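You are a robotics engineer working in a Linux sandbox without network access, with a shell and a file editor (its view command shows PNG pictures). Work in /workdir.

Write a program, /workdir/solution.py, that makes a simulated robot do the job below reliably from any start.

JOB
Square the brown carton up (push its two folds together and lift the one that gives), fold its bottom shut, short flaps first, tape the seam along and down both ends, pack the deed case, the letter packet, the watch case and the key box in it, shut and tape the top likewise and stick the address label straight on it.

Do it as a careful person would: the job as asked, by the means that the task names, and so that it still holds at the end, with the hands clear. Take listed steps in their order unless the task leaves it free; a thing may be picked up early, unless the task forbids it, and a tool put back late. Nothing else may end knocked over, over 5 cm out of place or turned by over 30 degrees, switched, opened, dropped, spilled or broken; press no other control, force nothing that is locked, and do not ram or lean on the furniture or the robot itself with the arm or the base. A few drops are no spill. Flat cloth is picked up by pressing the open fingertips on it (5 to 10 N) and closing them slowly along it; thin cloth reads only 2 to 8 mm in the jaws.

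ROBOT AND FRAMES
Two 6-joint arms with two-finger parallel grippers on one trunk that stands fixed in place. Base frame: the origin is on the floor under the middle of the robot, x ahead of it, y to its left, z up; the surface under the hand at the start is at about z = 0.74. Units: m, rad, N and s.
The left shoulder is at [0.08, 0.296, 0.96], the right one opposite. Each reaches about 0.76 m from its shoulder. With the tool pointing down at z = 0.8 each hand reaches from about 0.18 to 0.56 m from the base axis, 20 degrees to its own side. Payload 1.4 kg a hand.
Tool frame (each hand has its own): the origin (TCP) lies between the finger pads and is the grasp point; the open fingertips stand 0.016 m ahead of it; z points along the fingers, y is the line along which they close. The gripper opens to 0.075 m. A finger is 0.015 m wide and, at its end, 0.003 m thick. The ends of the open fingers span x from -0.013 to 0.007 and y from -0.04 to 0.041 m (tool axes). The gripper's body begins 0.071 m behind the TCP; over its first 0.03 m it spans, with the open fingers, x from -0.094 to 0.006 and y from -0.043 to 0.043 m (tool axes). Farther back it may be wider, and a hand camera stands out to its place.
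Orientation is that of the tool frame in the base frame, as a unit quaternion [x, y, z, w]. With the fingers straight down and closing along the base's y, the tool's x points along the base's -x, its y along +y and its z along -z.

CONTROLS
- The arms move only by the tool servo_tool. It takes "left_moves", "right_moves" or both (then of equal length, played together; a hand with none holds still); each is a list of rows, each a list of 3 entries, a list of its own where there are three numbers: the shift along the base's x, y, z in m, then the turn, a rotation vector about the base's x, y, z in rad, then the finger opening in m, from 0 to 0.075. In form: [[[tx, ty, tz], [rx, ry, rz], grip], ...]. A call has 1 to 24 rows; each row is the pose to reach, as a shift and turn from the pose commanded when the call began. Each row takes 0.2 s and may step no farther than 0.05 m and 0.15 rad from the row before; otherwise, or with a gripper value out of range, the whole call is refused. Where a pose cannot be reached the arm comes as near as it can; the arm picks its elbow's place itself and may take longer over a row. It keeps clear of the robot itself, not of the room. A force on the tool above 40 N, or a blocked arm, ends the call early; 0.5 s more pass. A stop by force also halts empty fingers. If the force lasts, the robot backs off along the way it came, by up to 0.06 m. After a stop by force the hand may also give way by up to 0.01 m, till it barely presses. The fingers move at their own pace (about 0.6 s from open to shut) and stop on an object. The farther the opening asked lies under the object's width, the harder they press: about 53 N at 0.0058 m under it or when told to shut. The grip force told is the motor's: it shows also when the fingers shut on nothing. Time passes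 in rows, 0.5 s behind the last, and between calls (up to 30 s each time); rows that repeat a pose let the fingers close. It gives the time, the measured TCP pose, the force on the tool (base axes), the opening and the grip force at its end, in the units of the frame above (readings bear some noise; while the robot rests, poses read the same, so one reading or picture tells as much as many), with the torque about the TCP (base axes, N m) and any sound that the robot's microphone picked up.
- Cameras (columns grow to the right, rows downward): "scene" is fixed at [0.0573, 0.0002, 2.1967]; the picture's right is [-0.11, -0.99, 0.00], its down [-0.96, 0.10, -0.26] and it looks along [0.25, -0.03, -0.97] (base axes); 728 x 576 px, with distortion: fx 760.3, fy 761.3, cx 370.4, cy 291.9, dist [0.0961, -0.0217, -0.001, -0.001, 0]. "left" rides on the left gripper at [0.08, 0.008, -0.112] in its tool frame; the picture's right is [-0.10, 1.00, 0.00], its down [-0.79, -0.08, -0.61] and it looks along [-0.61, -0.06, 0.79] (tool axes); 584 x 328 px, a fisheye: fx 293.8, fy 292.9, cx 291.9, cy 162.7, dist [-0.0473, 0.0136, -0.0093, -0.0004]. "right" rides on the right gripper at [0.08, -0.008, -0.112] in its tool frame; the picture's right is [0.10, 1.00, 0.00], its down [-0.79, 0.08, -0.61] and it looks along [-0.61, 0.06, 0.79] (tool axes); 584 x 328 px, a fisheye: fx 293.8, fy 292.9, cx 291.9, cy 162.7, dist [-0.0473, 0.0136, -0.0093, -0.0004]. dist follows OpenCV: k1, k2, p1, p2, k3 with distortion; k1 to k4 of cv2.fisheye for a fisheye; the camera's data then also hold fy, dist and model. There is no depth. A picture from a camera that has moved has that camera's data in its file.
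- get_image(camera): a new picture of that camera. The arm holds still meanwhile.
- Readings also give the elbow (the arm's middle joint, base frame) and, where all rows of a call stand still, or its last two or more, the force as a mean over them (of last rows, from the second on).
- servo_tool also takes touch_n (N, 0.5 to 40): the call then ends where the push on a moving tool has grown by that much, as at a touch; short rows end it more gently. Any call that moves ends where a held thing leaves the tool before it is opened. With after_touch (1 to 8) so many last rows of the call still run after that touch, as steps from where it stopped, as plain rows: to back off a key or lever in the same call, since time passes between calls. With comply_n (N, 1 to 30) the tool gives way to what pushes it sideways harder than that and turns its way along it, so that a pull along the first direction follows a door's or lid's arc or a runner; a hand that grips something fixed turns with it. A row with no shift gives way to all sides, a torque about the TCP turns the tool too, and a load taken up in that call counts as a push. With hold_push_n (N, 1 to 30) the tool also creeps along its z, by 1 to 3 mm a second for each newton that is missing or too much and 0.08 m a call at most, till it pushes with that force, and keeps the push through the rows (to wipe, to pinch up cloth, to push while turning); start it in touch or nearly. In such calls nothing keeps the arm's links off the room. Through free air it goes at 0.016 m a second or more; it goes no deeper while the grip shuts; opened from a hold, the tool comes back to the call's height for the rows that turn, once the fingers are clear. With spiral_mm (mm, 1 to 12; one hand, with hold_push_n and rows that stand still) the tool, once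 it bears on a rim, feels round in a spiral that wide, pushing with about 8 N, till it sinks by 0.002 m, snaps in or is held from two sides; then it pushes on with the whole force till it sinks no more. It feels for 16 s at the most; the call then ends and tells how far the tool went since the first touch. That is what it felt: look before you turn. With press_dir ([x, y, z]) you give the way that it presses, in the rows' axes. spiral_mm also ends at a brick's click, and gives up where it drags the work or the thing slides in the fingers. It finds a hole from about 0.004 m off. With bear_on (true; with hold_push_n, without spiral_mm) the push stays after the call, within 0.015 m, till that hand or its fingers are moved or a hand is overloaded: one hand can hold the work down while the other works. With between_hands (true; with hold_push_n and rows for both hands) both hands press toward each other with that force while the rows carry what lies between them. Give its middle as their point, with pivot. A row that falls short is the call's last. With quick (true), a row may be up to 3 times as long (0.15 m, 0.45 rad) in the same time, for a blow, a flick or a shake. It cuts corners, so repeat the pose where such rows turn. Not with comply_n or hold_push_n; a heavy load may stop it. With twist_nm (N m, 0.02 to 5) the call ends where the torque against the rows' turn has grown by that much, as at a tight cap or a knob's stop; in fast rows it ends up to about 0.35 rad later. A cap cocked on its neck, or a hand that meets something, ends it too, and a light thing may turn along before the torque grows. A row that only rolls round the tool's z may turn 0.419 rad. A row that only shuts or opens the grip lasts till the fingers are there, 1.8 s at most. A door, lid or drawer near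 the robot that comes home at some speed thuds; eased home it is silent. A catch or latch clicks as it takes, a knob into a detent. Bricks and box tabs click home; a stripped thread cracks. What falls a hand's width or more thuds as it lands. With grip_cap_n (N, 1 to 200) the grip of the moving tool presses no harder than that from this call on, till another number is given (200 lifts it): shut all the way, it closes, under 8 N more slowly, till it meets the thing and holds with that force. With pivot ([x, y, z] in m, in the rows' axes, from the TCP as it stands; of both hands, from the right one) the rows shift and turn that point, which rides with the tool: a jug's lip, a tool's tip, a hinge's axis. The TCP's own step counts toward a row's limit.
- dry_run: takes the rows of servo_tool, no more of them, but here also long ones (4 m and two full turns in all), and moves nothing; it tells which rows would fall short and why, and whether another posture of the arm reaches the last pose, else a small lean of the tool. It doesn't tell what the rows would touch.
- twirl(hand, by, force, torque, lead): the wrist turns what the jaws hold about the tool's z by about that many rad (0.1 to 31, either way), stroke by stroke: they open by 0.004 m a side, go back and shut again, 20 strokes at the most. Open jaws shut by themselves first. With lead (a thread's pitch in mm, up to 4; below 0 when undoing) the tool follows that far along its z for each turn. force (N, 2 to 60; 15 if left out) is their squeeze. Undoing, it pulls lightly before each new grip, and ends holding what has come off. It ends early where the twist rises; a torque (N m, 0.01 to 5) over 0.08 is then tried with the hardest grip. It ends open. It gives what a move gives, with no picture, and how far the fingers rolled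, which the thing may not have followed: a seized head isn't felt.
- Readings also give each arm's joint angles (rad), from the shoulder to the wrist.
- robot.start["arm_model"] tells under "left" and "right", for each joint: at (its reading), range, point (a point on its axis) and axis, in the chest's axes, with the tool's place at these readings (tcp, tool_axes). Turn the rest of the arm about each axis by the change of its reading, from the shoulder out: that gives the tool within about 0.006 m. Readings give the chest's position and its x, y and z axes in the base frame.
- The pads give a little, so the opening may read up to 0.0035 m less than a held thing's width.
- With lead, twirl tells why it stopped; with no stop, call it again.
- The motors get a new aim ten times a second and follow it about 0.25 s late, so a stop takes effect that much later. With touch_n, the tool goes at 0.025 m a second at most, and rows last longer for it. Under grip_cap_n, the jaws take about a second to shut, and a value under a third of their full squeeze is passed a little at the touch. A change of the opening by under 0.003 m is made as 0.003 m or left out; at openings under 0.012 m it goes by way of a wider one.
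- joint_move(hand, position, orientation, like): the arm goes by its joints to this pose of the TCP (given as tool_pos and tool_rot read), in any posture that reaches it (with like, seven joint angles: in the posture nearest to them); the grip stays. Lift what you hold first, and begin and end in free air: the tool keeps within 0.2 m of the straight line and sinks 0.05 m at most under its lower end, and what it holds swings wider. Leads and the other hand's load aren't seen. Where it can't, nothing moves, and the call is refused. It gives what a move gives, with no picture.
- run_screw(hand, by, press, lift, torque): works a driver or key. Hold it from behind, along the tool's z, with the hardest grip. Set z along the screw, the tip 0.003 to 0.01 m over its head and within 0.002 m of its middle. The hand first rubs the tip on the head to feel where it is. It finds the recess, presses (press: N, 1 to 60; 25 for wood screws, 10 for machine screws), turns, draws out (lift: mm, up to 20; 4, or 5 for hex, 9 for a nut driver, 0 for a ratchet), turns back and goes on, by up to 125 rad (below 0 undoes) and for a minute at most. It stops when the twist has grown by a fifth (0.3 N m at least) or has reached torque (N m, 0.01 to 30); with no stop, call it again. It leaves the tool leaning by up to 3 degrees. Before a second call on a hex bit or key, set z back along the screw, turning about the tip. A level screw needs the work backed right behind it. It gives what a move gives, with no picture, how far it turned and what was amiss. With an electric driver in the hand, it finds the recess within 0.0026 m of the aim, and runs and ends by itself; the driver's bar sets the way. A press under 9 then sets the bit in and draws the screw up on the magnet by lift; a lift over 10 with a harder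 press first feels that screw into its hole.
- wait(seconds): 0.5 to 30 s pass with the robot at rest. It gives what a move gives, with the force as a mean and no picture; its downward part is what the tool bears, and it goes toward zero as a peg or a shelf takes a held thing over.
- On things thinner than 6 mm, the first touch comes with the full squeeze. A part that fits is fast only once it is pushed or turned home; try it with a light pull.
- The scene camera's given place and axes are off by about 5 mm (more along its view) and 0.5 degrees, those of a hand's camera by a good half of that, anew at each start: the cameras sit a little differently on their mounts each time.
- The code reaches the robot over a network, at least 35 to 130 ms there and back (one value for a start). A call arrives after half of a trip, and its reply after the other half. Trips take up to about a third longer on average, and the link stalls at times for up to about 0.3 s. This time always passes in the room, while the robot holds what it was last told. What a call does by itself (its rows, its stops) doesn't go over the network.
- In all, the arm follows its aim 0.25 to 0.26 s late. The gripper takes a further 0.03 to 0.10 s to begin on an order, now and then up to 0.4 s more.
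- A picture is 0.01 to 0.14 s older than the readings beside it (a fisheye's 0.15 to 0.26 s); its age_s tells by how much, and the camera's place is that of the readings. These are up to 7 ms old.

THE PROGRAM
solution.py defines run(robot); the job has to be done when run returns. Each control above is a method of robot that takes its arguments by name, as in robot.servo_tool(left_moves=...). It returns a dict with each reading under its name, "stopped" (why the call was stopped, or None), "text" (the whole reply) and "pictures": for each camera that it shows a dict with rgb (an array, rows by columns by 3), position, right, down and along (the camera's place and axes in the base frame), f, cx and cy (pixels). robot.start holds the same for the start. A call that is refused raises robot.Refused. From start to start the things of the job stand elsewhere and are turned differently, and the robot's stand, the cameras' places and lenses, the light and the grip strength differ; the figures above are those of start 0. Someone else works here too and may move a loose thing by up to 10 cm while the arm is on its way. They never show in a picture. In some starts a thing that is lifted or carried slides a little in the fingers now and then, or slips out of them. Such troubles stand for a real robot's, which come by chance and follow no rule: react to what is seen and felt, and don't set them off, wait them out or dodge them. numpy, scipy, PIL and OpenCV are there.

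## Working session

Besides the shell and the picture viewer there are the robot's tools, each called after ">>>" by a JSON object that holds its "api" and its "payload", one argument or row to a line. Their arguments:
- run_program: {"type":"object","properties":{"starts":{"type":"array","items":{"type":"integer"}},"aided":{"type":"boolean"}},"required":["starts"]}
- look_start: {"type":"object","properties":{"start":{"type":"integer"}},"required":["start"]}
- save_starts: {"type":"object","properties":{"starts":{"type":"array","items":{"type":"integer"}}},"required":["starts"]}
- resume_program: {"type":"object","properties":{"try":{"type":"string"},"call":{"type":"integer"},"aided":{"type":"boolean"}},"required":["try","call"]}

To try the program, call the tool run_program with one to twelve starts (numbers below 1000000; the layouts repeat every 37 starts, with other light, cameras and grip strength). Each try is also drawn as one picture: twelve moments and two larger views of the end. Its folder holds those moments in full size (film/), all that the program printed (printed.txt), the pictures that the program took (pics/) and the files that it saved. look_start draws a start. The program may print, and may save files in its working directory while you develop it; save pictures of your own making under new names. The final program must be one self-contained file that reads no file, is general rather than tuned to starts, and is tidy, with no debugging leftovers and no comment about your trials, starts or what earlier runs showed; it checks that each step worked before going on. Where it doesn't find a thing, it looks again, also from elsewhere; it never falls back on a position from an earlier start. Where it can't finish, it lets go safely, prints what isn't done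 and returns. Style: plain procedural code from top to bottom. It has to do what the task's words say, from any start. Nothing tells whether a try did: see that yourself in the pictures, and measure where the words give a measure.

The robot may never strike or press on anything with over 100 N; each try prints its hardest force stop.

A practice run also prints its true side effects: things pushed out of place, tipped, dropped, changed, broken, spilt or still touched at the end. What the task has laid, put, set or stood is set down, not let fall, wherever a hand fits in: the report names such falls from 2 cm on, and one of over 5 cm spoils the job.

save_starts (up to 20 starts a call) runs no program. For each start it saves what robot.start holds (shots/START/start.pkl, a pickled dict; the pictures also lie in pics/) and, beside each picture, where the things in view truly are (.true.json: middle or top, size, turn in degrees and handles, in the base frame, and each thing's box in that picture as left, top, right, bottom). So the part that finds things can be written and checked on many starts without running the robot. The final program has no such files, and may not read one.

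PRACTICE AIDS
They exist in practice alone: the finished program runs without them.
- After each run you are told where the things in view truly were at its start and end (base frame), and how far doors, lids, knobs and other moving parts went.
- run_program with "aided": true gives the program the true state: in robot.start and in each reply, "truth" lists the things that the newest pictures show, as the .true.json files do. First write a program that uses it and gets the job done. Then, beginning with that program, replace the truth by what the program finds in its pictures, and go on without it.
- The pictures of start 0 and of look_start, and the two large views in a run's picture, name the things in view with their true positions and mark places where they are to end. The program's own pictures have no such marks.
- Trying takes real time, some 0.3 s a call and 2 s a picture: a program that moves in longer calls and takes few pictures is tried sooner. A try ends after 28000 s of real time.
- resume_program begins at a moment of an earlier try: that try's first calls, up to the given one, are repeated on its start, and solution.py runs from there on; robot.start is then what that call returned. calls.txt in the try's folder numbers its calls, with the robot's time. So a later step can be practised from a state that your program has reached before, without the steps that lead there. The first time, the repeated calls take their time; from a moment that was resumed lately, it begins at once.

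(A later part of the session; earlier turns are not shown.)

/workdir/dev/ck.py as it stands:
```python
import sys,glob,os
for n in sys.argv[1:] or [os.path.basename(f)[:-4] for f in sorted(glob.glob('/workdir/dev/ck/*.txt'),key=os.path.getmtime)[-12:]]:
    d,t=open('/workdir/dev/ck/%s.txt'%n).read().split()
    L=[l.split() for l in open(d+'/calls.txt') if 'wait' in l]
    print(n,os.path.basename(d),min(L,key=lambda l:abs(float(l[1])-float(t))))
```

>>> {"api": "resume_program", "payload": {
  "try": "050_start19",
  "call": 108,
  "aided": true
}}

```text
start 19: the program ran to its end; ended at 189 s after 20 calls; force stops 0; side effects: cp carton back is still touched; cp carton back bottom is still touched; cp carton front bottom is still touched; cp carton right bottom is still touched; picture: runs/054_start19/film.png
truly, at the start (base frame, m): brown carton middle [0.45, 0.122, 0.742], turned -94.0 degrees; deed case middle [0.489, -0.445, 0.758], turned 113.0 degrees; brown carton inside top [0.405, 0.125, 0.823], turned -94.0 degrees; letter packet middle [0.308, 0.481, 0.752], turned 110.0 degrees; watch case middle [0.425, 0.538, 0.756], turned -101.0 degrees; key box middle [0.429, 0.348, 0.753], turned 77.0 degrees; address label middle [0.54, 0.38, 0.815], turned -90.0 degrees; brown carton back bottom flap middle [0.348, -0.031, 0.751], turned to 0.0 degrees (shut 90.0, open 0.0); brown carton front bottom flap middle [0.359, 0.128, 0.742], turned to 0.0 degrees (shut 90.0, open 0.0); brown carton back wall middle [0.439, -0.037, 0.751], turned to 178.0 degrees (shut 90.0, open 0.0); brown carton left bottom flap middle [0.365, 0.168, 0.748], turned to 0.0 degrees (shut 90.0, open 0.0); brown carton left wall middle [0.453, 0.162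, 0.748], turned to 2.0 degrees (shut 90.0, open 0.0); label feeder middle [0.566, 0.38, 0.777], turned -90.0 degrees; brown carton back top flap middle [0.53, -0.043, 0.751], turned to 0.0 degrees (shut 90.0, open 0.0); brown carton left top flap middle [0.54, 0.157, 0.748], turned to 0.0 degrees (shut 90.0, open 0.0); brown carton front top flap middle [0.541, 0.116, 0.742], turned to 0.0 degrees (shut 90.0, open 0.0)
truly, at the end (base frame, m): brown carton middle [0.322, 0.001, 0.875], turned -94.0 degrees; deed case middle [0.489, -0.445, 0.758], turned 113.0 degrees; brown carton inside top [0.404, -0.006, 0.919], turned -94.0 degrees; letter packet middle [0.308, 0.481, 0.752], turned 110.0 degrees; watch case middle [0.425, 0.538, 0.756], turned -101.0 degrees; key box middle [0.429, 0.348, 0.753], turned 77.0 degrees; address label middle [0.54, 0.38, 0.815], turned -90.0 degrees; brown carton front bottom flap middle [0.363, -0.004, 0.925], turned to 90.3 degrees (shut 90.0, open 0.0); brown carton left bottom flap middle [0.411, 0.078, 0.924], turned to 90.0 degrees (shut 90.0, open 0.0); brown carton right bottom flap middle [0.397, -0.084, 0.916], turned to 94.0 degrees (shut 90.0, open 0.0); brown carton back bottom flap middle [0.461, -0.004, 0.958], turned to 38.2 degrees (shut 90.0, open 0.0); brown carton back wall middle [0.486, -0.003, 0.875], turned to 87.7 degrees (shut 90.0, open 0.0); brown carton right wall middle [0.397, -0.123, 0.871], turned to 92.3 degrees (shut 90.0, open 0.0); brown carton left wall middle [0.412, 0.12, 0.879], turned to 92.3 degrees (shut 90.0, open 0.0); brown carton right top flap middle [0.397, -0.12, 0.784], turned to -0.0 degrees (shut 90.0, open 0.0); brown carton front top flap middle [0.324, 0.003, 0.784], turned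 to 2.5 degrees (shut 90.0, open 0.0)
truly, parts that move: brown carton back bottom flap turns from 90 (shut) to 0 (open) degrees: 0 at the start, -1.2 to 38.2 on the way, 38.2 at the end; brown carton front bottom flap turns from 90 (shut) to 0 (open) degrees: 0 at the start, 0 to 90.3 on the way, 90.3 at the end; brown carton back wall turns from 90 (shut) to 0 (open) degrees: 178 at the start, 83.9 to 178 on the way, 87.7 at the end; brown carton left bottom flap turns from 90 (shut) to 0 (open) degrees: 0 at the start, 0 to 97.6 on the way, 90 at the end; brown carton left wall turns from 90 (shut) to 0 (open) degrees: 2 at the start, 2 to 96.1 on the way, 92.3 at the end; brown carton back top flap turns from 90 (shut) to 0 (open) degrees: 0 at the start, -1 to 2.5 on the way, 2.4 at the end; brown carton left top flap turns from 90 (shut) to 0 (open) degrees: 0 at the start, 0 to 0 on the way, 0 at the end; brown carton front top flap turns from 90 (shut) to 0 (open) degrees: 0 at the start, 0 to 6.9 on the way, 2.5 at the end
held t165 [1.2, 0.8, 0.6] [-1.4, -0.9, 2.0] a [91.5] l[0.406, 0.114, 0.871] b[0.488, -0.005, 0.871] lb 1 rb 89 bb -1
left t172 [3.4, -1.0, 3.0] [-2.1, -0.5, 0.0] a [92.3] l[0.403, 0.115, 0.871] b[0.485, -0.004, 0.872] lb 97 rb 88 bb -1 ft 2
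roll t175 [0.0, 0.3, 6.8] [0.5, -11.8, 26.1] a [92.3] l[0.406, 0.118, 0.875] b[0.48, -0.006, 0.873] lb 98 rb 93 bb 34 ft 7 bt -1
 r t175 [ 0.462 -0.097  0.927] err [-9.4 -2.5 -4.9] [ 1.2  9.1 -1. ] F [0.5, -11.8, 26.1] w 0.0043
off t178 [-0.2, -0.4, -0.3] [0.3, -6.1, 13.8] a [92.3] l[0.406, 0.119, 0.878] b[0.481, -0.004, 0.875] lb 94 rb 93 bb 36 ft 6
near t188 [-0.2, -1.5, 10.2] [0.7, -2.7, 15.2] a [92.3] l[0.412, 0.12, 0.879] b[0.486, -0.003, 0.875] lb 90 rb 94 fb 90 bb 38 ft 2 bt 2
```

```bash
cd /workdir; wc -l dev/src/*.py dev/*.py; cat solution.py; python dev/ck.py
```

```text
  279 dev/src/a_core.py
   76 dev/src/b_route.py
  193 dev/src/c_see.py
  106 dev/src/d_things.py
   98 dev/src/e_carton.py
   25 dev/src/f_flaps.py
   22 dev/aim.py
   37 dev/body.py
   55 dev/calfit.py
   53 dev/calglob.py
   20 dev/calglob2.py
   43 dev/cam.py
    5 dev/ck.py
  115 dev/dv.py
   35 dev/fake.py
   23 dev/gunik.py
   45 dev/kin.py
   21 dev/layouts.py
  182 dev/lib.py
   18 dev/orient.py
   12 dev/plan.py
   12 dev/reach.py
   29 dev/seq_clamp.py
   23 dev/sheet.py
   17 dev/t1.py
   27 dev/t2.py
   18 dev/t3.py
    4 dev/t4.py
 1593 total
import sys; sys.path.insert(0,'/workdir/dev')
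from dv import *
def run(robot):
    start(robot,'r19')
    try:
        QUIET.update(['gun']); T=J.together; R,L='right','left'; O=J.on_flap
        rim=(np.array([.40,-.012,.922]),J.yawed(-.02)); J.note('carton',[.4,-.012,0],J.standing([.17,.25,.262]))
        def play(*a,**k): assert J.play(*a,**k)
        def move(*a,**k): assert J.move(*a,**k)
        def braced(h,poses):
            o=J.other_hand(h); a=J.ARM[o]['aim']; own=a[2]*Z if len(a)>2 else 0
            return {h:poses,o:[(a[0],a[1],own-p[2]*[1,1,0]) for p in poses]}
        move({R:[O(R,rim,-Y,0,.3,.3,.04,reach=.1),J.shifted(O(R,rim,-Y,0,.5,.3,.04,reach=.08),-.08*Y)]})
        E=lambda f,reach,aside,w=.003,tilt=1.3,F=0:J.shifted(O(R,rim,X,f,-f,tilt,.003,0,reach,aside),0,-F*Z)
        J.travel({R:E(0,.055,.145,tilt=1.15)}); move({R:[E(0,.05,.065),E(0,.01,.065,F=3)]},.012); J.set_opening([R],0); walls('held'); mark('one19')
        h=L; sd=Y
        play({h:[O(h,rim,sd,f,-f) for f in np.linspace(0,.3,4)]})
        play(braced(h,[O(h,rim,sd,.3+.45*t,-.3+.3*t,.3-.2*t,.014+.026*t,6,.05+.015*t) for t in np.linspace(0,1,8)]),{h:.04})
        play(braced(h,[O(h,rim,sd,f,np.interp(f,[.75,1.57],[0,.2]),.1,.04,4.5,.065,np.interp(f,[.75,1.6],[.015,.05])) for f in np.linspace(.75,1.65,10)])); walls('left')
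        play({R:[E(f,.01,.065,F=3) for f in np.linspace(0,.75,9)]}); walls('roll'); st(R); mark('roll19')
        move({L:[O(L,rim,Y,1.2,.3,.1,.04,0,.065,.05),J.shifted(O(L,rim,Y,0,.5,.2,.04,reach=.07,aside=.04),.08*Y)]}); walls('off')
        def side(h,sd,f,F=0,gap=0,reach=.06,aside=0):
            p=O(h,rim,sd,f,.1,1.0,0,F,reach,aside); return J.shifted(p,rim[1]@(sd*(gap+.005*np.cos(f))),p[2])
        J.ARM[L]['opening']=0; J.travel({L:side(L,-X,0,0,.04,.07,.02)}); move({L:[side(L,-X,0,aside=.02)]},.01)
        play(braced(L,[side(L,-X,f,7,aside=.02) for f in np.linspace(0,1.57,16)])); walls('near'); mark('near19')
    except (J.Trouble,AssertionError) as e: print(e); walls('end')
    finally: finish()
clamp19 044_start19 ['66', '103.0', 's', 'wait']
stood19 045_start19 ['83', '123.3', 's', 'wait']
free19 046_start19 ['86', '127.2', 's', 'wait']
short19 046_start19 ['101', '153.8', 's', 'wait']
pinch19 047_start19 ['96', '142.5', 's', 'wait']
r19 050_start19 ['108', '156.1', 's', 'wait']
two19 051_start19 ['127', '181.7', 's', 'wait']
long19 051_start19 ['136', '193.9', 's', 'wait']
r2 053_start19 ['154', '265.2', 's', 'wait']
one19 054_start19 ['114', '166.3', 's', 'wait']
roll19 054_start19 ['121', '176.2', 's', 'wait']
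near19 054_start19 ['128', '188.8', 's', 'wait']
```

```bash
cd /workdir; cat dev/src/a_core.py
```

```text
"""Squares up the brown carton, tapes its bottom, packs it, tapes its top and labels it."""
import cv2
import numpy as np
from scipy.optimize import least_squares
from scipy.spatial.transform import Rotation

HANDS = ("left", "right")
SIDE = {"left": 1, "right": -1}
X, Y, Z = np.eye(3)
DOWN = np.diag([-1.0, 1.0, -1.0])
TABLE = 0.74
OPEN = 0.075
TIP = np.array([-0.003, 0.0, 0.016])

JOINT_LOW = np.array([-2.583, -1.536, 0.35, -1.536, 0.035, -2.059])
JOINT_HIGH = np.array([3.019, 2.059, 3.054, 1.536, 3.107, 2.059])
STIFFNESS = np.array([290.0, 290.0, 290.0, 12.0, 13.5, 10.0])
MOUNTING_PLATE = (np.array([0.05, 0.0, 0.861]), np.eye(3), np.array([0.121, 0.425, 0.031]))

STATE = {}
ARM = {}
THINGS = {}


class Trouble(Exception):
    """A step did not work."""


# ---------------------------------------------------------------- geometry

def unit(v):
    v = np.asarray(v, float)
    return v / np.linalg.norm(v, axis=-1, keepdims=True)


def rot(vector):
    return cv2.Rodrigues(np.asarray(vector, float))[0]


def rotvec(matrix):
    return Rotation.from_matrix(matrix).as_rotvec()


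def yawed(angle):
    return rot([0, 0, angle])


def wrap(angle, period=2 * np.pi):
    return (angle + period / 2) % period - period / 2


def axes_from(z, x):
    """Axes with this z, and with x as near to the given one as may be."""
    z = unit(z)
    x = unit(x - z * np.dot(x, z))
    return np.column_stack([x, np.cross(z, x), z])


def box_corners(half):
    return np.array([[i, j, k] for i in (-1, 1) for j in (-1, 1) for k in (-1, 1)]) * half


def box_gap(centres, radii, box):
    """How far some balls stay from a box (middle, axes, half sizes)."""
    out = np.abs((centres - box[0]) @ box[1]) - box[2]
    return (np.linalg.norm(np.maximum(out, 0), axis=1) + np.minimum(out.max(1), 0) - radii).min()


# ---------------------------------------------------------------- the arms' build

def chain(hand, q):
    """Tool position, tool axes, and a point on and the axis of each joint."""
    s = SIDE[hand]
    axes = np.array([[0, 0, -s], Y, Y, Y, [-s, 0, 0], Y], float)
    links = np.array([[0.06, 0.3 * s, 0.92], [0.02, 0, 0.04], [0, 0, 0.264], [-0.06, 0, 0.245], [0, 0, 0.074],
                      [0, 0, 0]])
    place, turn, points = np.zeros(3), np.eye(3), np.zeros((6, 3))
    for i in range(6):
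        place = points[i] = place + turn @ links[i]
        turn = turn @ rot(axes[i] * q[i])
        axes[i] = turn @ axes[i]
    return place + turn @ [0.044, -0.1663 * s, 0], turn @ [[1, 0, 0], [0, 0, -s], [0, s, 0]], points, axes


def joints_for(hand, pose):
    """The joint angles that give a tool pose; None where it is too far off."""
    s = SIDE[hand]
    wrist = pose[0] - pose[1] @ [0.044, 0, 0.1663] - [0.06, 0.3 * s, 0.96]
    swing = np.arctan2(wrist[1], wrist[0])
    local = yawed(-swing) @ pose[1]
    pitch = np.arctan2(local[0, 2], local[2, 2]) % (2 * np.pi)
    out = np.hypot(wrist[0], wrist[1]) - 0.02 - 0.074 * np.sin(pitch)
    up = wrist[2] - 0.074 * np.cos(pitch)
    upper, lower = 0.264, np.hypot(0.06, 0.245)
    cosine = (out ** 2 + up ** 2 - upper ** 2 - lower ** 2) / (2 * upper * lower)
    if abs(cosine) > 1:
        return None
    bend = np.arccos(cosine)
    shoulder = np.arctan2(out, up) - np.arctan2(lower * np.sin(bend), upper + lower * cosine)
    elbow = bend + np.arctan2(0.06, 0.245)
    return np.array([-s * swing, shoulder, elbow, wrap(pitch - shoulder - elbow),
                     np.arccos(np.clip(-s * local[1, 2], -1, 1)), np.arctan2(-s * local[1, 0], local[1, 1])])


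def reach_margin(hand, pose):
    """How many radians the joints stay from their ends."""
    q = joints_for(hand, pose)
    return -1.0 if q is None else min((q - JOINT_LOW).min(), (JOINT_HIGH - q).min())


def hand_balls(opening):
    """Balls (x, y, z, radius) round fingers, gripper and camera; the first six are the fingers' ends."""
    half = opening / 2
    finger = [(-0.003, half + 0.002, 0.009, 0.007), (-0.008, half + 0.004, -0.008, 0.012),
              (-0.018, half + 0.006, -0.028, 0.018), (-0.012, half + 0.01, -0.055, 0.018),
              (-0.044, half + 0.01, -0.052, 0.02), (-0.076, half + 0.01, -0.058, 0.018),
              (-0.012, 0.025, -0.086, 0.022), (-0.044, 0.025, -0.086, 0.022), (-0.076, 0.025, -0.086, 0.022)]
    balls = [(x, s * y, z, r) for x, y, z, r in finger for s in (-1, 1)]
    balls += [(-0.044, 0, z, 0.034) for z in (-0.115, -0.14, -0.166)]
    return np.array(balls + [(0.04, 0, -0.115, 0.018), (0.085, 0, -0.122, 0.03)])


def arm_balls(hand, pose, opening):
    """Centres and radii of balls round the hand, what it holds, the wrist and the forearm."""
    balls = np.vstack([hand_balls(opening), ARM[hand]["held balls"]])
    centres, radii = pose[0] + balls[:, :3] @ pose[1].T, balls[:, 3]
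    q = joints_for(hand, pose)
    if q is None:
        return centres, radii
    _, _, points, axes = chain(hand, q)
    motor = points[4] + np.outer([0.03, 0.068], axes[4] * SIDE[hand])
    forearm = np.linspace(points[2], points[3], 6)
    return np.vstack([centres, motor, forearm]), np.r_[radii, 0.04, 0.04, 0.05, [0.04] * 4, 0.045]


def arms_gap(one, other):
    return (np.linalg.norm(one[0][:, None] - other[0], axis=2) - one[1][:, None] - other[1]).min()


def joint_torques(hand, q, loads):
    """What outer forces (point in the tool's frame, force) do at the joints."""
    place, turn, points, axes = chain(hand, q)
    return sum(((axes * np.cross(place + turn @ at - points, force)).sum(1) for at, force in loads), np.zeros(6))


# ---------------------------------------------------------------- moving
# A pose is (position, axes) or (position, axes, push): where the tool truly is to be, and with
# what force it is to bear on the work there. The soft joints are commanded beyond it to match.

def read_joints(hand):
    return np.array(STATE["reply"][hand + "_joint angles"])[[0, 1, 3, 4, 5, 6]]


def read_pose(hand):
    reply = STATE["reply"]
    return np.array(reply[hand + "_tool_pos"], float), Rotation.from_quat(reply[hand + "_tool_rot"]).as_matrix()


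def true_pose(hand):
    place, turn, _, _ = chain(hand, read_joints(hand) + ARM[hand]["offset"])
    return place + ARM[hand]["shift"], turn


def opening_of(hand):
    return STATE["reply"][hand + "_gripper_width"]


def begin(robot):
    STATE.update(robot=robot, reply=robot.start, table={}, work=None)
    THINGS.clear()
    for hand in HANDS:
        ARM[hand] = {"sent": read_pose(hand), "aim": read_pose(hand), "opening": min(OPEN, opening_of(hand)),
                     "offset": np.zeros(6), "shift": np.zeros(3), "mount": np.zeros(6), "trim": np.zeros(6),
                     "weight": [], "point": TIP, "held balls": np.zeros((0, 4))}


def command_for(hand, pose):
    arm = ARM[hand]
    q = joints_for(hand, (pose[0] - arm["shift"], pose[1]))
    if q is None:
        raise Trouble("a place is out of the %s arm's reach" % hand)
    loads = arm["weight"] + [(arm["point"], -np.asarray(push, float)) for push in pose[2:]]
    q = q - arm["offset"] + arm["trim"] - joint_torques(hand, q, loads) / STIFFNESS
    return chain(hand, np.clip(q, JOINT_LOW + 0.01, JOINT_HIGH - 0.01))[:2]


def between(a, b, count):
    """Poses in even steps from a (left out) to b."""
    turn = rotvec(b[1] @ a[1].T)
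    pushes = [np.asarray(pose[2], float) if len(pose) > 2 else np.zeros(3) for pose in (a, b)]
    return [(a[0] + (b[0] - a[0]) * t, rot(turn * t) @ a[1], pushes[0] + (pushes[1] - pushes[0]) * t)
            for t in np.arange(1, count + 1) / count]


def steps_between(a, b, step, turn):
    return max(1, int(np.ceil(max(np.linalg.norm(b[0] - a[0]) / step, np.linalg.norm(rotvec(b[1] @ a[1].T)) / turn))))


def play(paths, jaws=(), **options):
    """Runs lists of poses, one list a hand, side by side, while the jaws named go evenly to new openings.
    Tells whether they ran to their end."""
    rows, last = {hand: [] for hand in paths}, {hand: ARM[hand]["sent"] for hand in paths}
    for i in range(max(map(len, paths.values()))):
        ahead = {hand: command_for(hand, path[min(i, len(path) - 1)]) for hand, path in paths.items()}
        count = max(steps_between(last[hand], ahead[hand], 0.048, 0.147) for hand in paths)
        for hand in paths:
            rows[hand] += between(last[hand], ahead[hand], count)
        last = ahead
    total = max(map(len, rows.values()))
    openings = {hand: np.linspace(ARM[hand]["opening"], dict(jaws).get(hand, ARM[hand]["opening"]), total + 1)[1:]
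                for hand in paths}
    for part in np.array_split(np.arange(total), -(-total // 24)):
        moves = {}
        for hand in paths:
            place, turn = ARM[hand]["sent"]
            moves[hand + "_moves"] = [[(rows[hand][i][0] - place).tolist(), rotvec(rows[hand][i][1] @ turn.T).tolist(),
                                       float(openings[hand][i])] for i in part]
            ARM[hand]["opening"] = openings[hand][part[-1]]
        reply = STATE["reply"] = STATE["robot"].servo_tool(**moves, **options)
        if reply["stopped"]:
            for hand in paths:
                way = [ARM[hand]["sent"]] + [rows[hand][i] for i in part]
                ARM[hand].update(sent=pose_at_stop(hand, way), aim=true_pose(hand))
            return False
        for hand in paths:
            ARM[hand]["sent"] = rows[hand][part[-1]][:2]
    for hand, path in paths.items():
        ARM[hand]["aim"] = path[-1]
    return True


def motor_torques(hand):
    """What the joints bear beyond the arm's own weight."""
    place, _, points, axes = chain(hand, read_joints(hand))
    force, torque = (np.array(STATE["reply"][hand + name]) for name in ("_force", "_ft_torque"))
    return (axes * (np.cross(place - points, force) + torque)).sum(1)


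def pose_at_stop(hand, way):
    """The pose that stays commanded when a call has ended early."""
    if "row's line" not in STATE["reply"]["stopped"]:
        return read_pose(hand)
    poses = [pose[:2] for a, b in zip(way, way[1:]) for pose in between(a, b, 20)]
    return min(poses, key=lambda pose: np.linalg.norm(pose[0] - read_pose(hand)[0]))


def lines(ways, step, turn):
    paths, last = {hand: [] for hand in ways}, {hand: ARM[hand]["aim"] for hand in ways}
    for i in range(max(map(len, ways.values()))):
        ahead = {hand: way[min(i, len(way) - 1)] for hand, way in ways.items()}
        count = max(steps_between(last[hand], ahead[hand], step, turn) for hand in ways)
        for hand in ways:
            paths[hand] += between(last[hand], ahead[hand], count)
        last = ahead
    return paths


def move(ways, step=0.03, turn=0.12, **options):
    """Goes in straight lines through the given poses, the hands in step."""
    return play(lines(ways, step, turn), **options)


def shifted(pose, by, push=(0, 0, 0)):
    return pose[0] + by, pose[1], np.asarray(push, float)


def tip_pose(point, axes, push=(0, 0, 0)):
    """The tool pose that has the fingertips at a point."""
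    return point - axes @ TIP, axes, np.asarray(push, float)


def set_opening(hands, opening, **options):
    for hand in hands:
        ARM[hand]["opening"] = opening
    return play({hand: [ARM[hand]["aim"]] for hand in hands}, **options)


def pause(seconds=0.5):
    STATE["reply"] = STATE["robot"].wait(seconds=seconds)
```

```bash
cd /workdir; cat dev/src/b_route.py dev/src/e_carton.py dev/src/f_flaps.py dev/seq_clamp.py
```

```text
# ---------------------------------------------------------------- finding a free way

def other_hand(hand):
    return HANDS[1 - HANDS.index(hand)]


def gaps(hand, pose, beside=None, ignore=(), opening=None):
    """How far the arm stays from the table, the robot, the other arm (its balls) and each known thing."""
    centres, radii = balls = arm_balls(hand, pose, ARM[hand]["opening"] if opening is None else opening)
    found = [(centres[:, 2] - radii).min() - TABLE, box_gap(centres, radii, MOUNTING_PLATE) - 0.005]
    found += [box_gap(centres, radii, box) for name, thing in THINGS.items() if name not in ignore
              for box in thing["boxes"]]
    return np.array(found + ([arms_gap(balls, beside) - 0.01] if beside else []))


def balls_now(hand):
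    return arm_balls(hand, ARM[hand]["aim"], ARM[hand]["opening"])


def swing(hand, a, b, pace):
    """Poses along which the joints go evenly from one set of angles to another."""
    coarse = [chain(hand, q)[:2] for q in np.linspace(a, b, 7)]
    count = sum(steps_between(p, r, 0.004 * pace, 0.0135 * pace) for p, r in zip(coarse, coarse[1:]))
    return [chain(hand, q)[:2] for q in np.linspace(a, b, count // 10 + 2)[1:]]


def route(hand, goal, beside, pace):
    """A way that keeps clear of everything, through up to two halts; None if there is none."""
    start = ARM[hand]["aim"]
    first, last = joints_for(hand, start), joints_for(hand, goal)
    if last is None or arms_gap(arm_balls(hand, goal, ARM[hand]["opening"]), beside) < 0.005:
        return None
    needed = np.minimum(np.minimum(gaps(hand, start, beside), gaps(hand, goal, beside)) - 0.003, 0.022)
    random = np.random.default_rng(0)
    ways = [[]]
    for spread in np.linspace(0.15, 0.9, 150):
        shares = np.sort(random.uniform(0, 1, random.integers(1, 3)))
        halts = [first + (last - first) * t + random.normal(0, spread, 6) * [0.6, 0.6, 0.6, 1, 1, 1] - [0, 0.2, 0.1, 0, 0, 0]
                 for t in shares]
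        ways.append([np.clip(q, JOINT_LOW + 0.15, JOINT_HIGH - 0.15) for q in halts])
    ways = sorted(([first, *halts, last] for halts in ways), key=lambda w: np.linalg.norm(np.diff(w, axis=0), axis=1).sum())
    for way in ways:
        path = [pose for a, b in zip(way, way[1:]) for pose in swing(hand, a, b, pace)]
        if all((gaps(hand, pose, beside) >= needed).all() and reach_margin(hand, pose) > -0.02 for pose in path):
            return path
    return None


def travel(goals, pace=1.0):
    """Takes hands through free air to poses: at once where that is safe, else one after the other."""
    for order in (list(goals), list(goals)[::-1]):
        balls, paths = {hand: balls_now(hand) for hand in HANDS}, {}
        for hand in order:
            paths[hand] = route(hand, goals[hand], balls[other_hand(hand)], pace)
            balls[hand] = arm_balls(hand, goals[hand], ARM[hand]["opening"])
        if all(paths.values()):
            break
    else:
        raise Trouble("there is no free way for the arm")
    together = len(paths) == 2 and all(
        arms_gap(*(arm_balls(hand, path[min(i, len(path) - 1)], OPEN) for hand, path in paths.items())) > 0.03
        for i in range(max(map(len, paths.values()))))
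    for group in [paths] if together else [{hand: path} for hand, path in paths.items()]:
        if not play(group):
            return False
    return True


def park_pose(hand):
    return chain(hand, [1.2 * -1, -0.25, 1.9, 1.2, 1.57, 0])[:2]


def park(hands=HANDS):
    travel({hand: park_pose(hand) for hand in hands})


# ---------------------------------------------------------------- squaring and turning the carton

HALF = np.array([0.051, 0.123, 0.083])
EDGE = np.array([0.007, 0.0, 0.016])
SPREAD = 0.06


def carton_panels(angle=np.pi / 2, bottom=(0, 0, 0, 0), top=(0, 0, 0, 0)):
    """Boxes (middle, axes, half sizes) of the left, right, front and back walls, and of their bottom and top flaps.
    The carton's axes: x from its bottom to its top, y to the left, z from its front wall to its back wall."""
    rise = np.array([0, -np.cos(angle), np.sin(angle)])
    out = np.cross(rise, X)
    sides = [(0.12 * Y, out, 0.08, 0.047), (-0.12 * Y, -out, 0.08, 0.047), (-0.08 * rise, -Z, 0.12, 0.051), (0.08 * rise, Z, 0.12, 0.051)]
    panels = [(at + 0.0016 * normal, axes_from(normal, X), np.array([height, width, 0.0016])) for at, normal, width, height in sides]
    for end, folds in ((-1, bottom), (1, top)):
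        for (at, normal, width, height), fold in zip(sides, folds):
            along = end * X * np.cos(fold) - normal * np.sin(fold)
            face = normal * np.cos(fold) + end * X * np.sin(fold)
            panels.append((at + end * height * X + 0.0016 * face + 0.04 * along, axes_from(face, along),
                           np.array([0.04, width - 0.002, 0.0016])))
    return panels


def carried(boxes, middle, axes):
    return [(middle + axes @ at, axes @ turn, half) for at, turn, half in boxes]


def edge_pose(point, axes, push=(0, 0, 0)):
    """The tool pose that has the fingertips' edge on the camera's side at a point."""
    return point - axes @ EDGE, axes, np.asarray(push, float)


def inward(hand, lean, swing=0.0):
    """Tool axes that lean away from the carton's end, camera over it, and are swung about its length."""
    s = SIDE[hand]
    return rot([0, swing, 0]) @ rot([-s * lean, 0, 0]) @ axes_from(-Z, -s * Y)


def on_carton(hand, middle, axes, point, lean, swing, push):
    return edge_pose(middle + axes @ point, axes @ inward(hand, lean, swing), axes @ push)


def folds_held(spot, force, angle=0.035, lean=0.7, gap=0.0, above=0.0, opening=0.0):
    """Both hands' fingers in the folds, when the end walls have risen by an angle.
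    Where the right jaws are open, it is their inner finger that lies in the fold."""
    middle, axes = placed(np.zeros(3), spot), yawed(spot[2])
    wall = np.array([0, -np.cos(angle), np.sin(angle)])
    points = {"left": [0, 0.12 + gap, 0.0025 + above],
              "right": 0.161 * wall + [0, -0.118 - gap, 0.0025 + above] - opening / 2 * rot([lean, 0, 0]) @ Y}
    pushes = {"left": [0, -force * np.cos(angle) - np.sin(angle), 0 if above else -1.5],
              "right": -force * wall + Y * np.sin(angle)}
    return {hand: tip_pose(middle + axes @ points[hand], axes @ rot([-SIDE[hand] * lean, 0, 0]) @ DOWN, axes @ pushes[hand])
            for hand in HANDS}


def clamped(middle, axes, grip, force, gap=0.0, lean=1.0):
    """Both hands' open fingers on the end walls; grip is (x, z, swing) in the carton's axes."""
    return {hand: on_carton(hand, middle, axes, [grip[0], s * (HALF[1] + gap), grip[1]], lean, grip[2], [0, -s * force, 0])
            for hand, s in SIDE.items()}


def together(poses):
    return {hand: [both[hand] for both in poses] for hand in poses[0]}


def raise_walls(spot):
    """Pushes the flat carton's folds together and lifts the right one till the end walls stand upright."""
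    play(together([folds_held(spot, force) for force in np.linspace(2, 16, 6)]
                  + [folds_held(spot, 16, angle) for angle in np.linspace(0.035, 0.2, 5)]))
    play(together([folds_held(spot, np.interp(angle, [0.2, 0.6], [14, 6]), angle) for angle in np.linspace(0.2, 0.75, 7)]))
    play(together([folds_held(spot, 6, 0.75, opening=w) for w in np.linspace(0, SPREAD, 5)[1:]]), {"right": SPREAD})
    play(together([folds_held(spot, 6, angle, opening=SPREAD) for angle in np.linspace(0.75, np.pi / 2, 10)]))


def change_to_end_walls(spot, grip):
    """Takes the fingers from the folds to the end walls, one finger always keeping the carton from springing back."""
    middle, axes = placed(HALF[2] * Z, spot), yawed(spot[2])
    low = (grip[0], -0.012, grip[2])
    move({"left": [folds_held(spot, 0, np.pi / 2, gap=0.02, above=0.002)["left"],
                   folds_held(spot, 0, np.pi / 2, gap=0.025, above=0.05)["left"], clamped(middle, axes, low, 0, 0.02)["left"]]})
    set_opening(["left"], SPREAD)
    move({"left": [clamped(middle, axes, low, 0, 0.015)["left"], clamped(middle, axes, low, 0, 0.001)["left"]]}, 0.01)
    start, wall = ARM["right"]["aim"], axes @ inward("right", 1.0, grip[2])
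    upper, lower = EDGE + SPREAD / 2 * Y, EDGE - SPREAD / 2 * Y
    corner = start[0] + start[1] @ (TIP + SPREAD / 2 * Y)
    tilts = [pose[1] for pose in between(start, (start[0], rot(-0.06 * axes[:, 0]) @ wall), 12)]
    play({"right": [(corner - turn @ (upper + (TIP - EDGE) * share), turn, start[2])
                    for turn, share in zip(tilts, np.linspace(1, 0, 12))]})
    foot = corner + wall @ (lower - upper) - 0.004 * axes[:, 1]
    tilted = rot(0.22 * axes[:, 0]) @ wall
    down = middle + axes @ [grip[0], -HALF[1], grip[1]] + wall @ (lower - EDGE)
    move({"left": [clamped(middle, axes, low, 3)["left"]],
          "right": [(foot - tilted @ lower, tilted, 3 * axes[:, 1])]}, 0.006, 0.05)
    move({"left": [clamped(middle, axes, low, 3)["left"]] * 2,
          "right": [(down + 0.012 * Z - tilted @ lower, tilted, 3 * axes[:, 1]),
                    shifted(clamped(middle, axes, grip, 0)["right"], 0.008 * Z, 4 * axes[:, 1])]}, 0.006, 0.05)


# ---------------------------------------------------------------- folding the flaps
# A rim is (middle, axes) of the carton's upper opening: x across it, away from the robot, y along it, z up.
# A flap is named by the direction in which its wall faces.

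CARD = 0.0032


def on_flap(hand, rim, side, fold=0.0, lean=0.0, tilt=0.3, opening=CARD, force=0.0, reach=0.05, aside=0.015):
    """The outer finger's tip on the outer face of a flap that is folded in by an angle. The tool leans
    outward across the hinge, and is tilted along it toward its camera's side."""
    camera = -X if side[1] else SIDE[hand] * Y
    along, face = Z * np.cos(fold) - side * np.sin(fold), side * np.cos(fold) + Z * np.sin(fold)
    point = side * [0.08, 0.12, 0] - 0.004 * abs(side[1]) * Z + aside * camera + reach * along + CARD * face
    leaning = rot(lean * np.cross(Z, side))
    axes = leaning @ axes_from(-Z * np.cos(tilt) - camera * np.sin(tilt), camera)
    return tip_pose(rim[0] + rim[1] @ (point - leaning @ side * opening / 2), rim[1] @ axes, rim[1] @ face * -force)


def astride_short_flaps(rim, angle, **options):
    """Both hands astride the short flaps, when the end walls stand at an angle to the long walls."""
    axes = rim[1] @ yawed(angle - np.pi / 2)
    return {hand: on_flap(hand, (rim[0] + 0.12 * s * (rim[1] - axes)[:, 1], axes), s * Y, **options)
            for hand, s in SIDE.items()}
import sys; sys.path.insert(0,'/workdir/dev')
from dv import *
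def run(robot):
    start(robot)
    try:
        J.park(); v=J.look('scene'); J.find_table_edge(v); from_truth(4); J.find_flat_carton(v)
        print(J.calibrate(),J.THINGS['carton']['spot']); QUIET.add('gun')
        s0=J.THINGS['carton']['spot']; s1=np.array([.41,.07,0]); T=J.together; F=J.folds_held
        def show(t):
            J.look('scene'); r=J.STATE['reply']
            if not fake(): print(t,'t%.0f'%r['time_s'],r['left_force'],r['right_force'],TR['brown carton back wall']['centre'],TR['brown carton back wall']['now'],[TR.get('brown carton %s wall'%h,{}).get('centre') for h in J.HANDS])
        for h in J.HANDS: J.ARM[h]['opening']=0
        J.travel(F(s0,0,lean=.1,gap=.012,above=.06)); J.move(T([F(s0,0,lean=.1,gap=.012,above=.01)]))
        J.move(T([F(s0,0,lean=.1,gap=.012),F(s0,6,lean=.1)]),step=.004)
        J.move(T([F(s1,6,lean=.1)]),step=.015); J.move(T([F(s1,0,gap=.006)]))
        J.play(T([F(s1,f) for f in np.linspace(2,16,6)]+[F(s1,16,a) for a in np.linspace(.035,.2,5)])); show('open')
        J.play(T([F(s1,np.interp(a,[.2,.6,1.57],[14,6,6]),a) for a in np.linspace(.2,np.pi/2,16)]))
        mid=J.placed(np.array([0,0,.083]),s1); A=J.yawed(s1[2]); g=(0,.025,-1.13)
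        C=lambda f,gap=0,g=g:J.clamped(mid,A,g,f,gap)
        J.move({'left':[F(s1,0,1.57,gap=.02,above=.002)['left'],F(s1,0,1.57,gap=.025,above=.05)['left'],C(0,.02)['left']]}); J.set_opening(['left'],.06)
        J.move({'left':[C(0,.001)['left']]},step=.01)
        J.move({'right':[C(1.5,0,(0,.055,-1.13))['right']]},step=.015,turn=.08)
        J.ARM['right']['opening']=.06; J.move({'right':[C(1.5)['right']]},step=.008)
        J.move(T([C(1.5),C(4),C(8),C(12)]),step=.006); show('clamp'); mark('clamp%d'%(1000*J.ARM['left']['offset'][3]))
        P=lambda f,up,F=12:J.clamped(np.array([.41,.07-.05*f/1.57,.74+.131*np.sin(f)+.083*np.cos(f)+up]),J.rot([0,f,0]),g,F)
        for a,b in ((0,.3),(.3,.8),(.8,np.pi/2)):
            J.move(T([P(f,.015) for f in np.linspace(a,b,5)]),step=.015,turn=.08); show(b)
        J.move(T([P(np.pi/2,0)]),step=.004); show('down'); mark('stood%d'%(1000*J.ARM['left']['offset'][3]))
    finally: finish()
```

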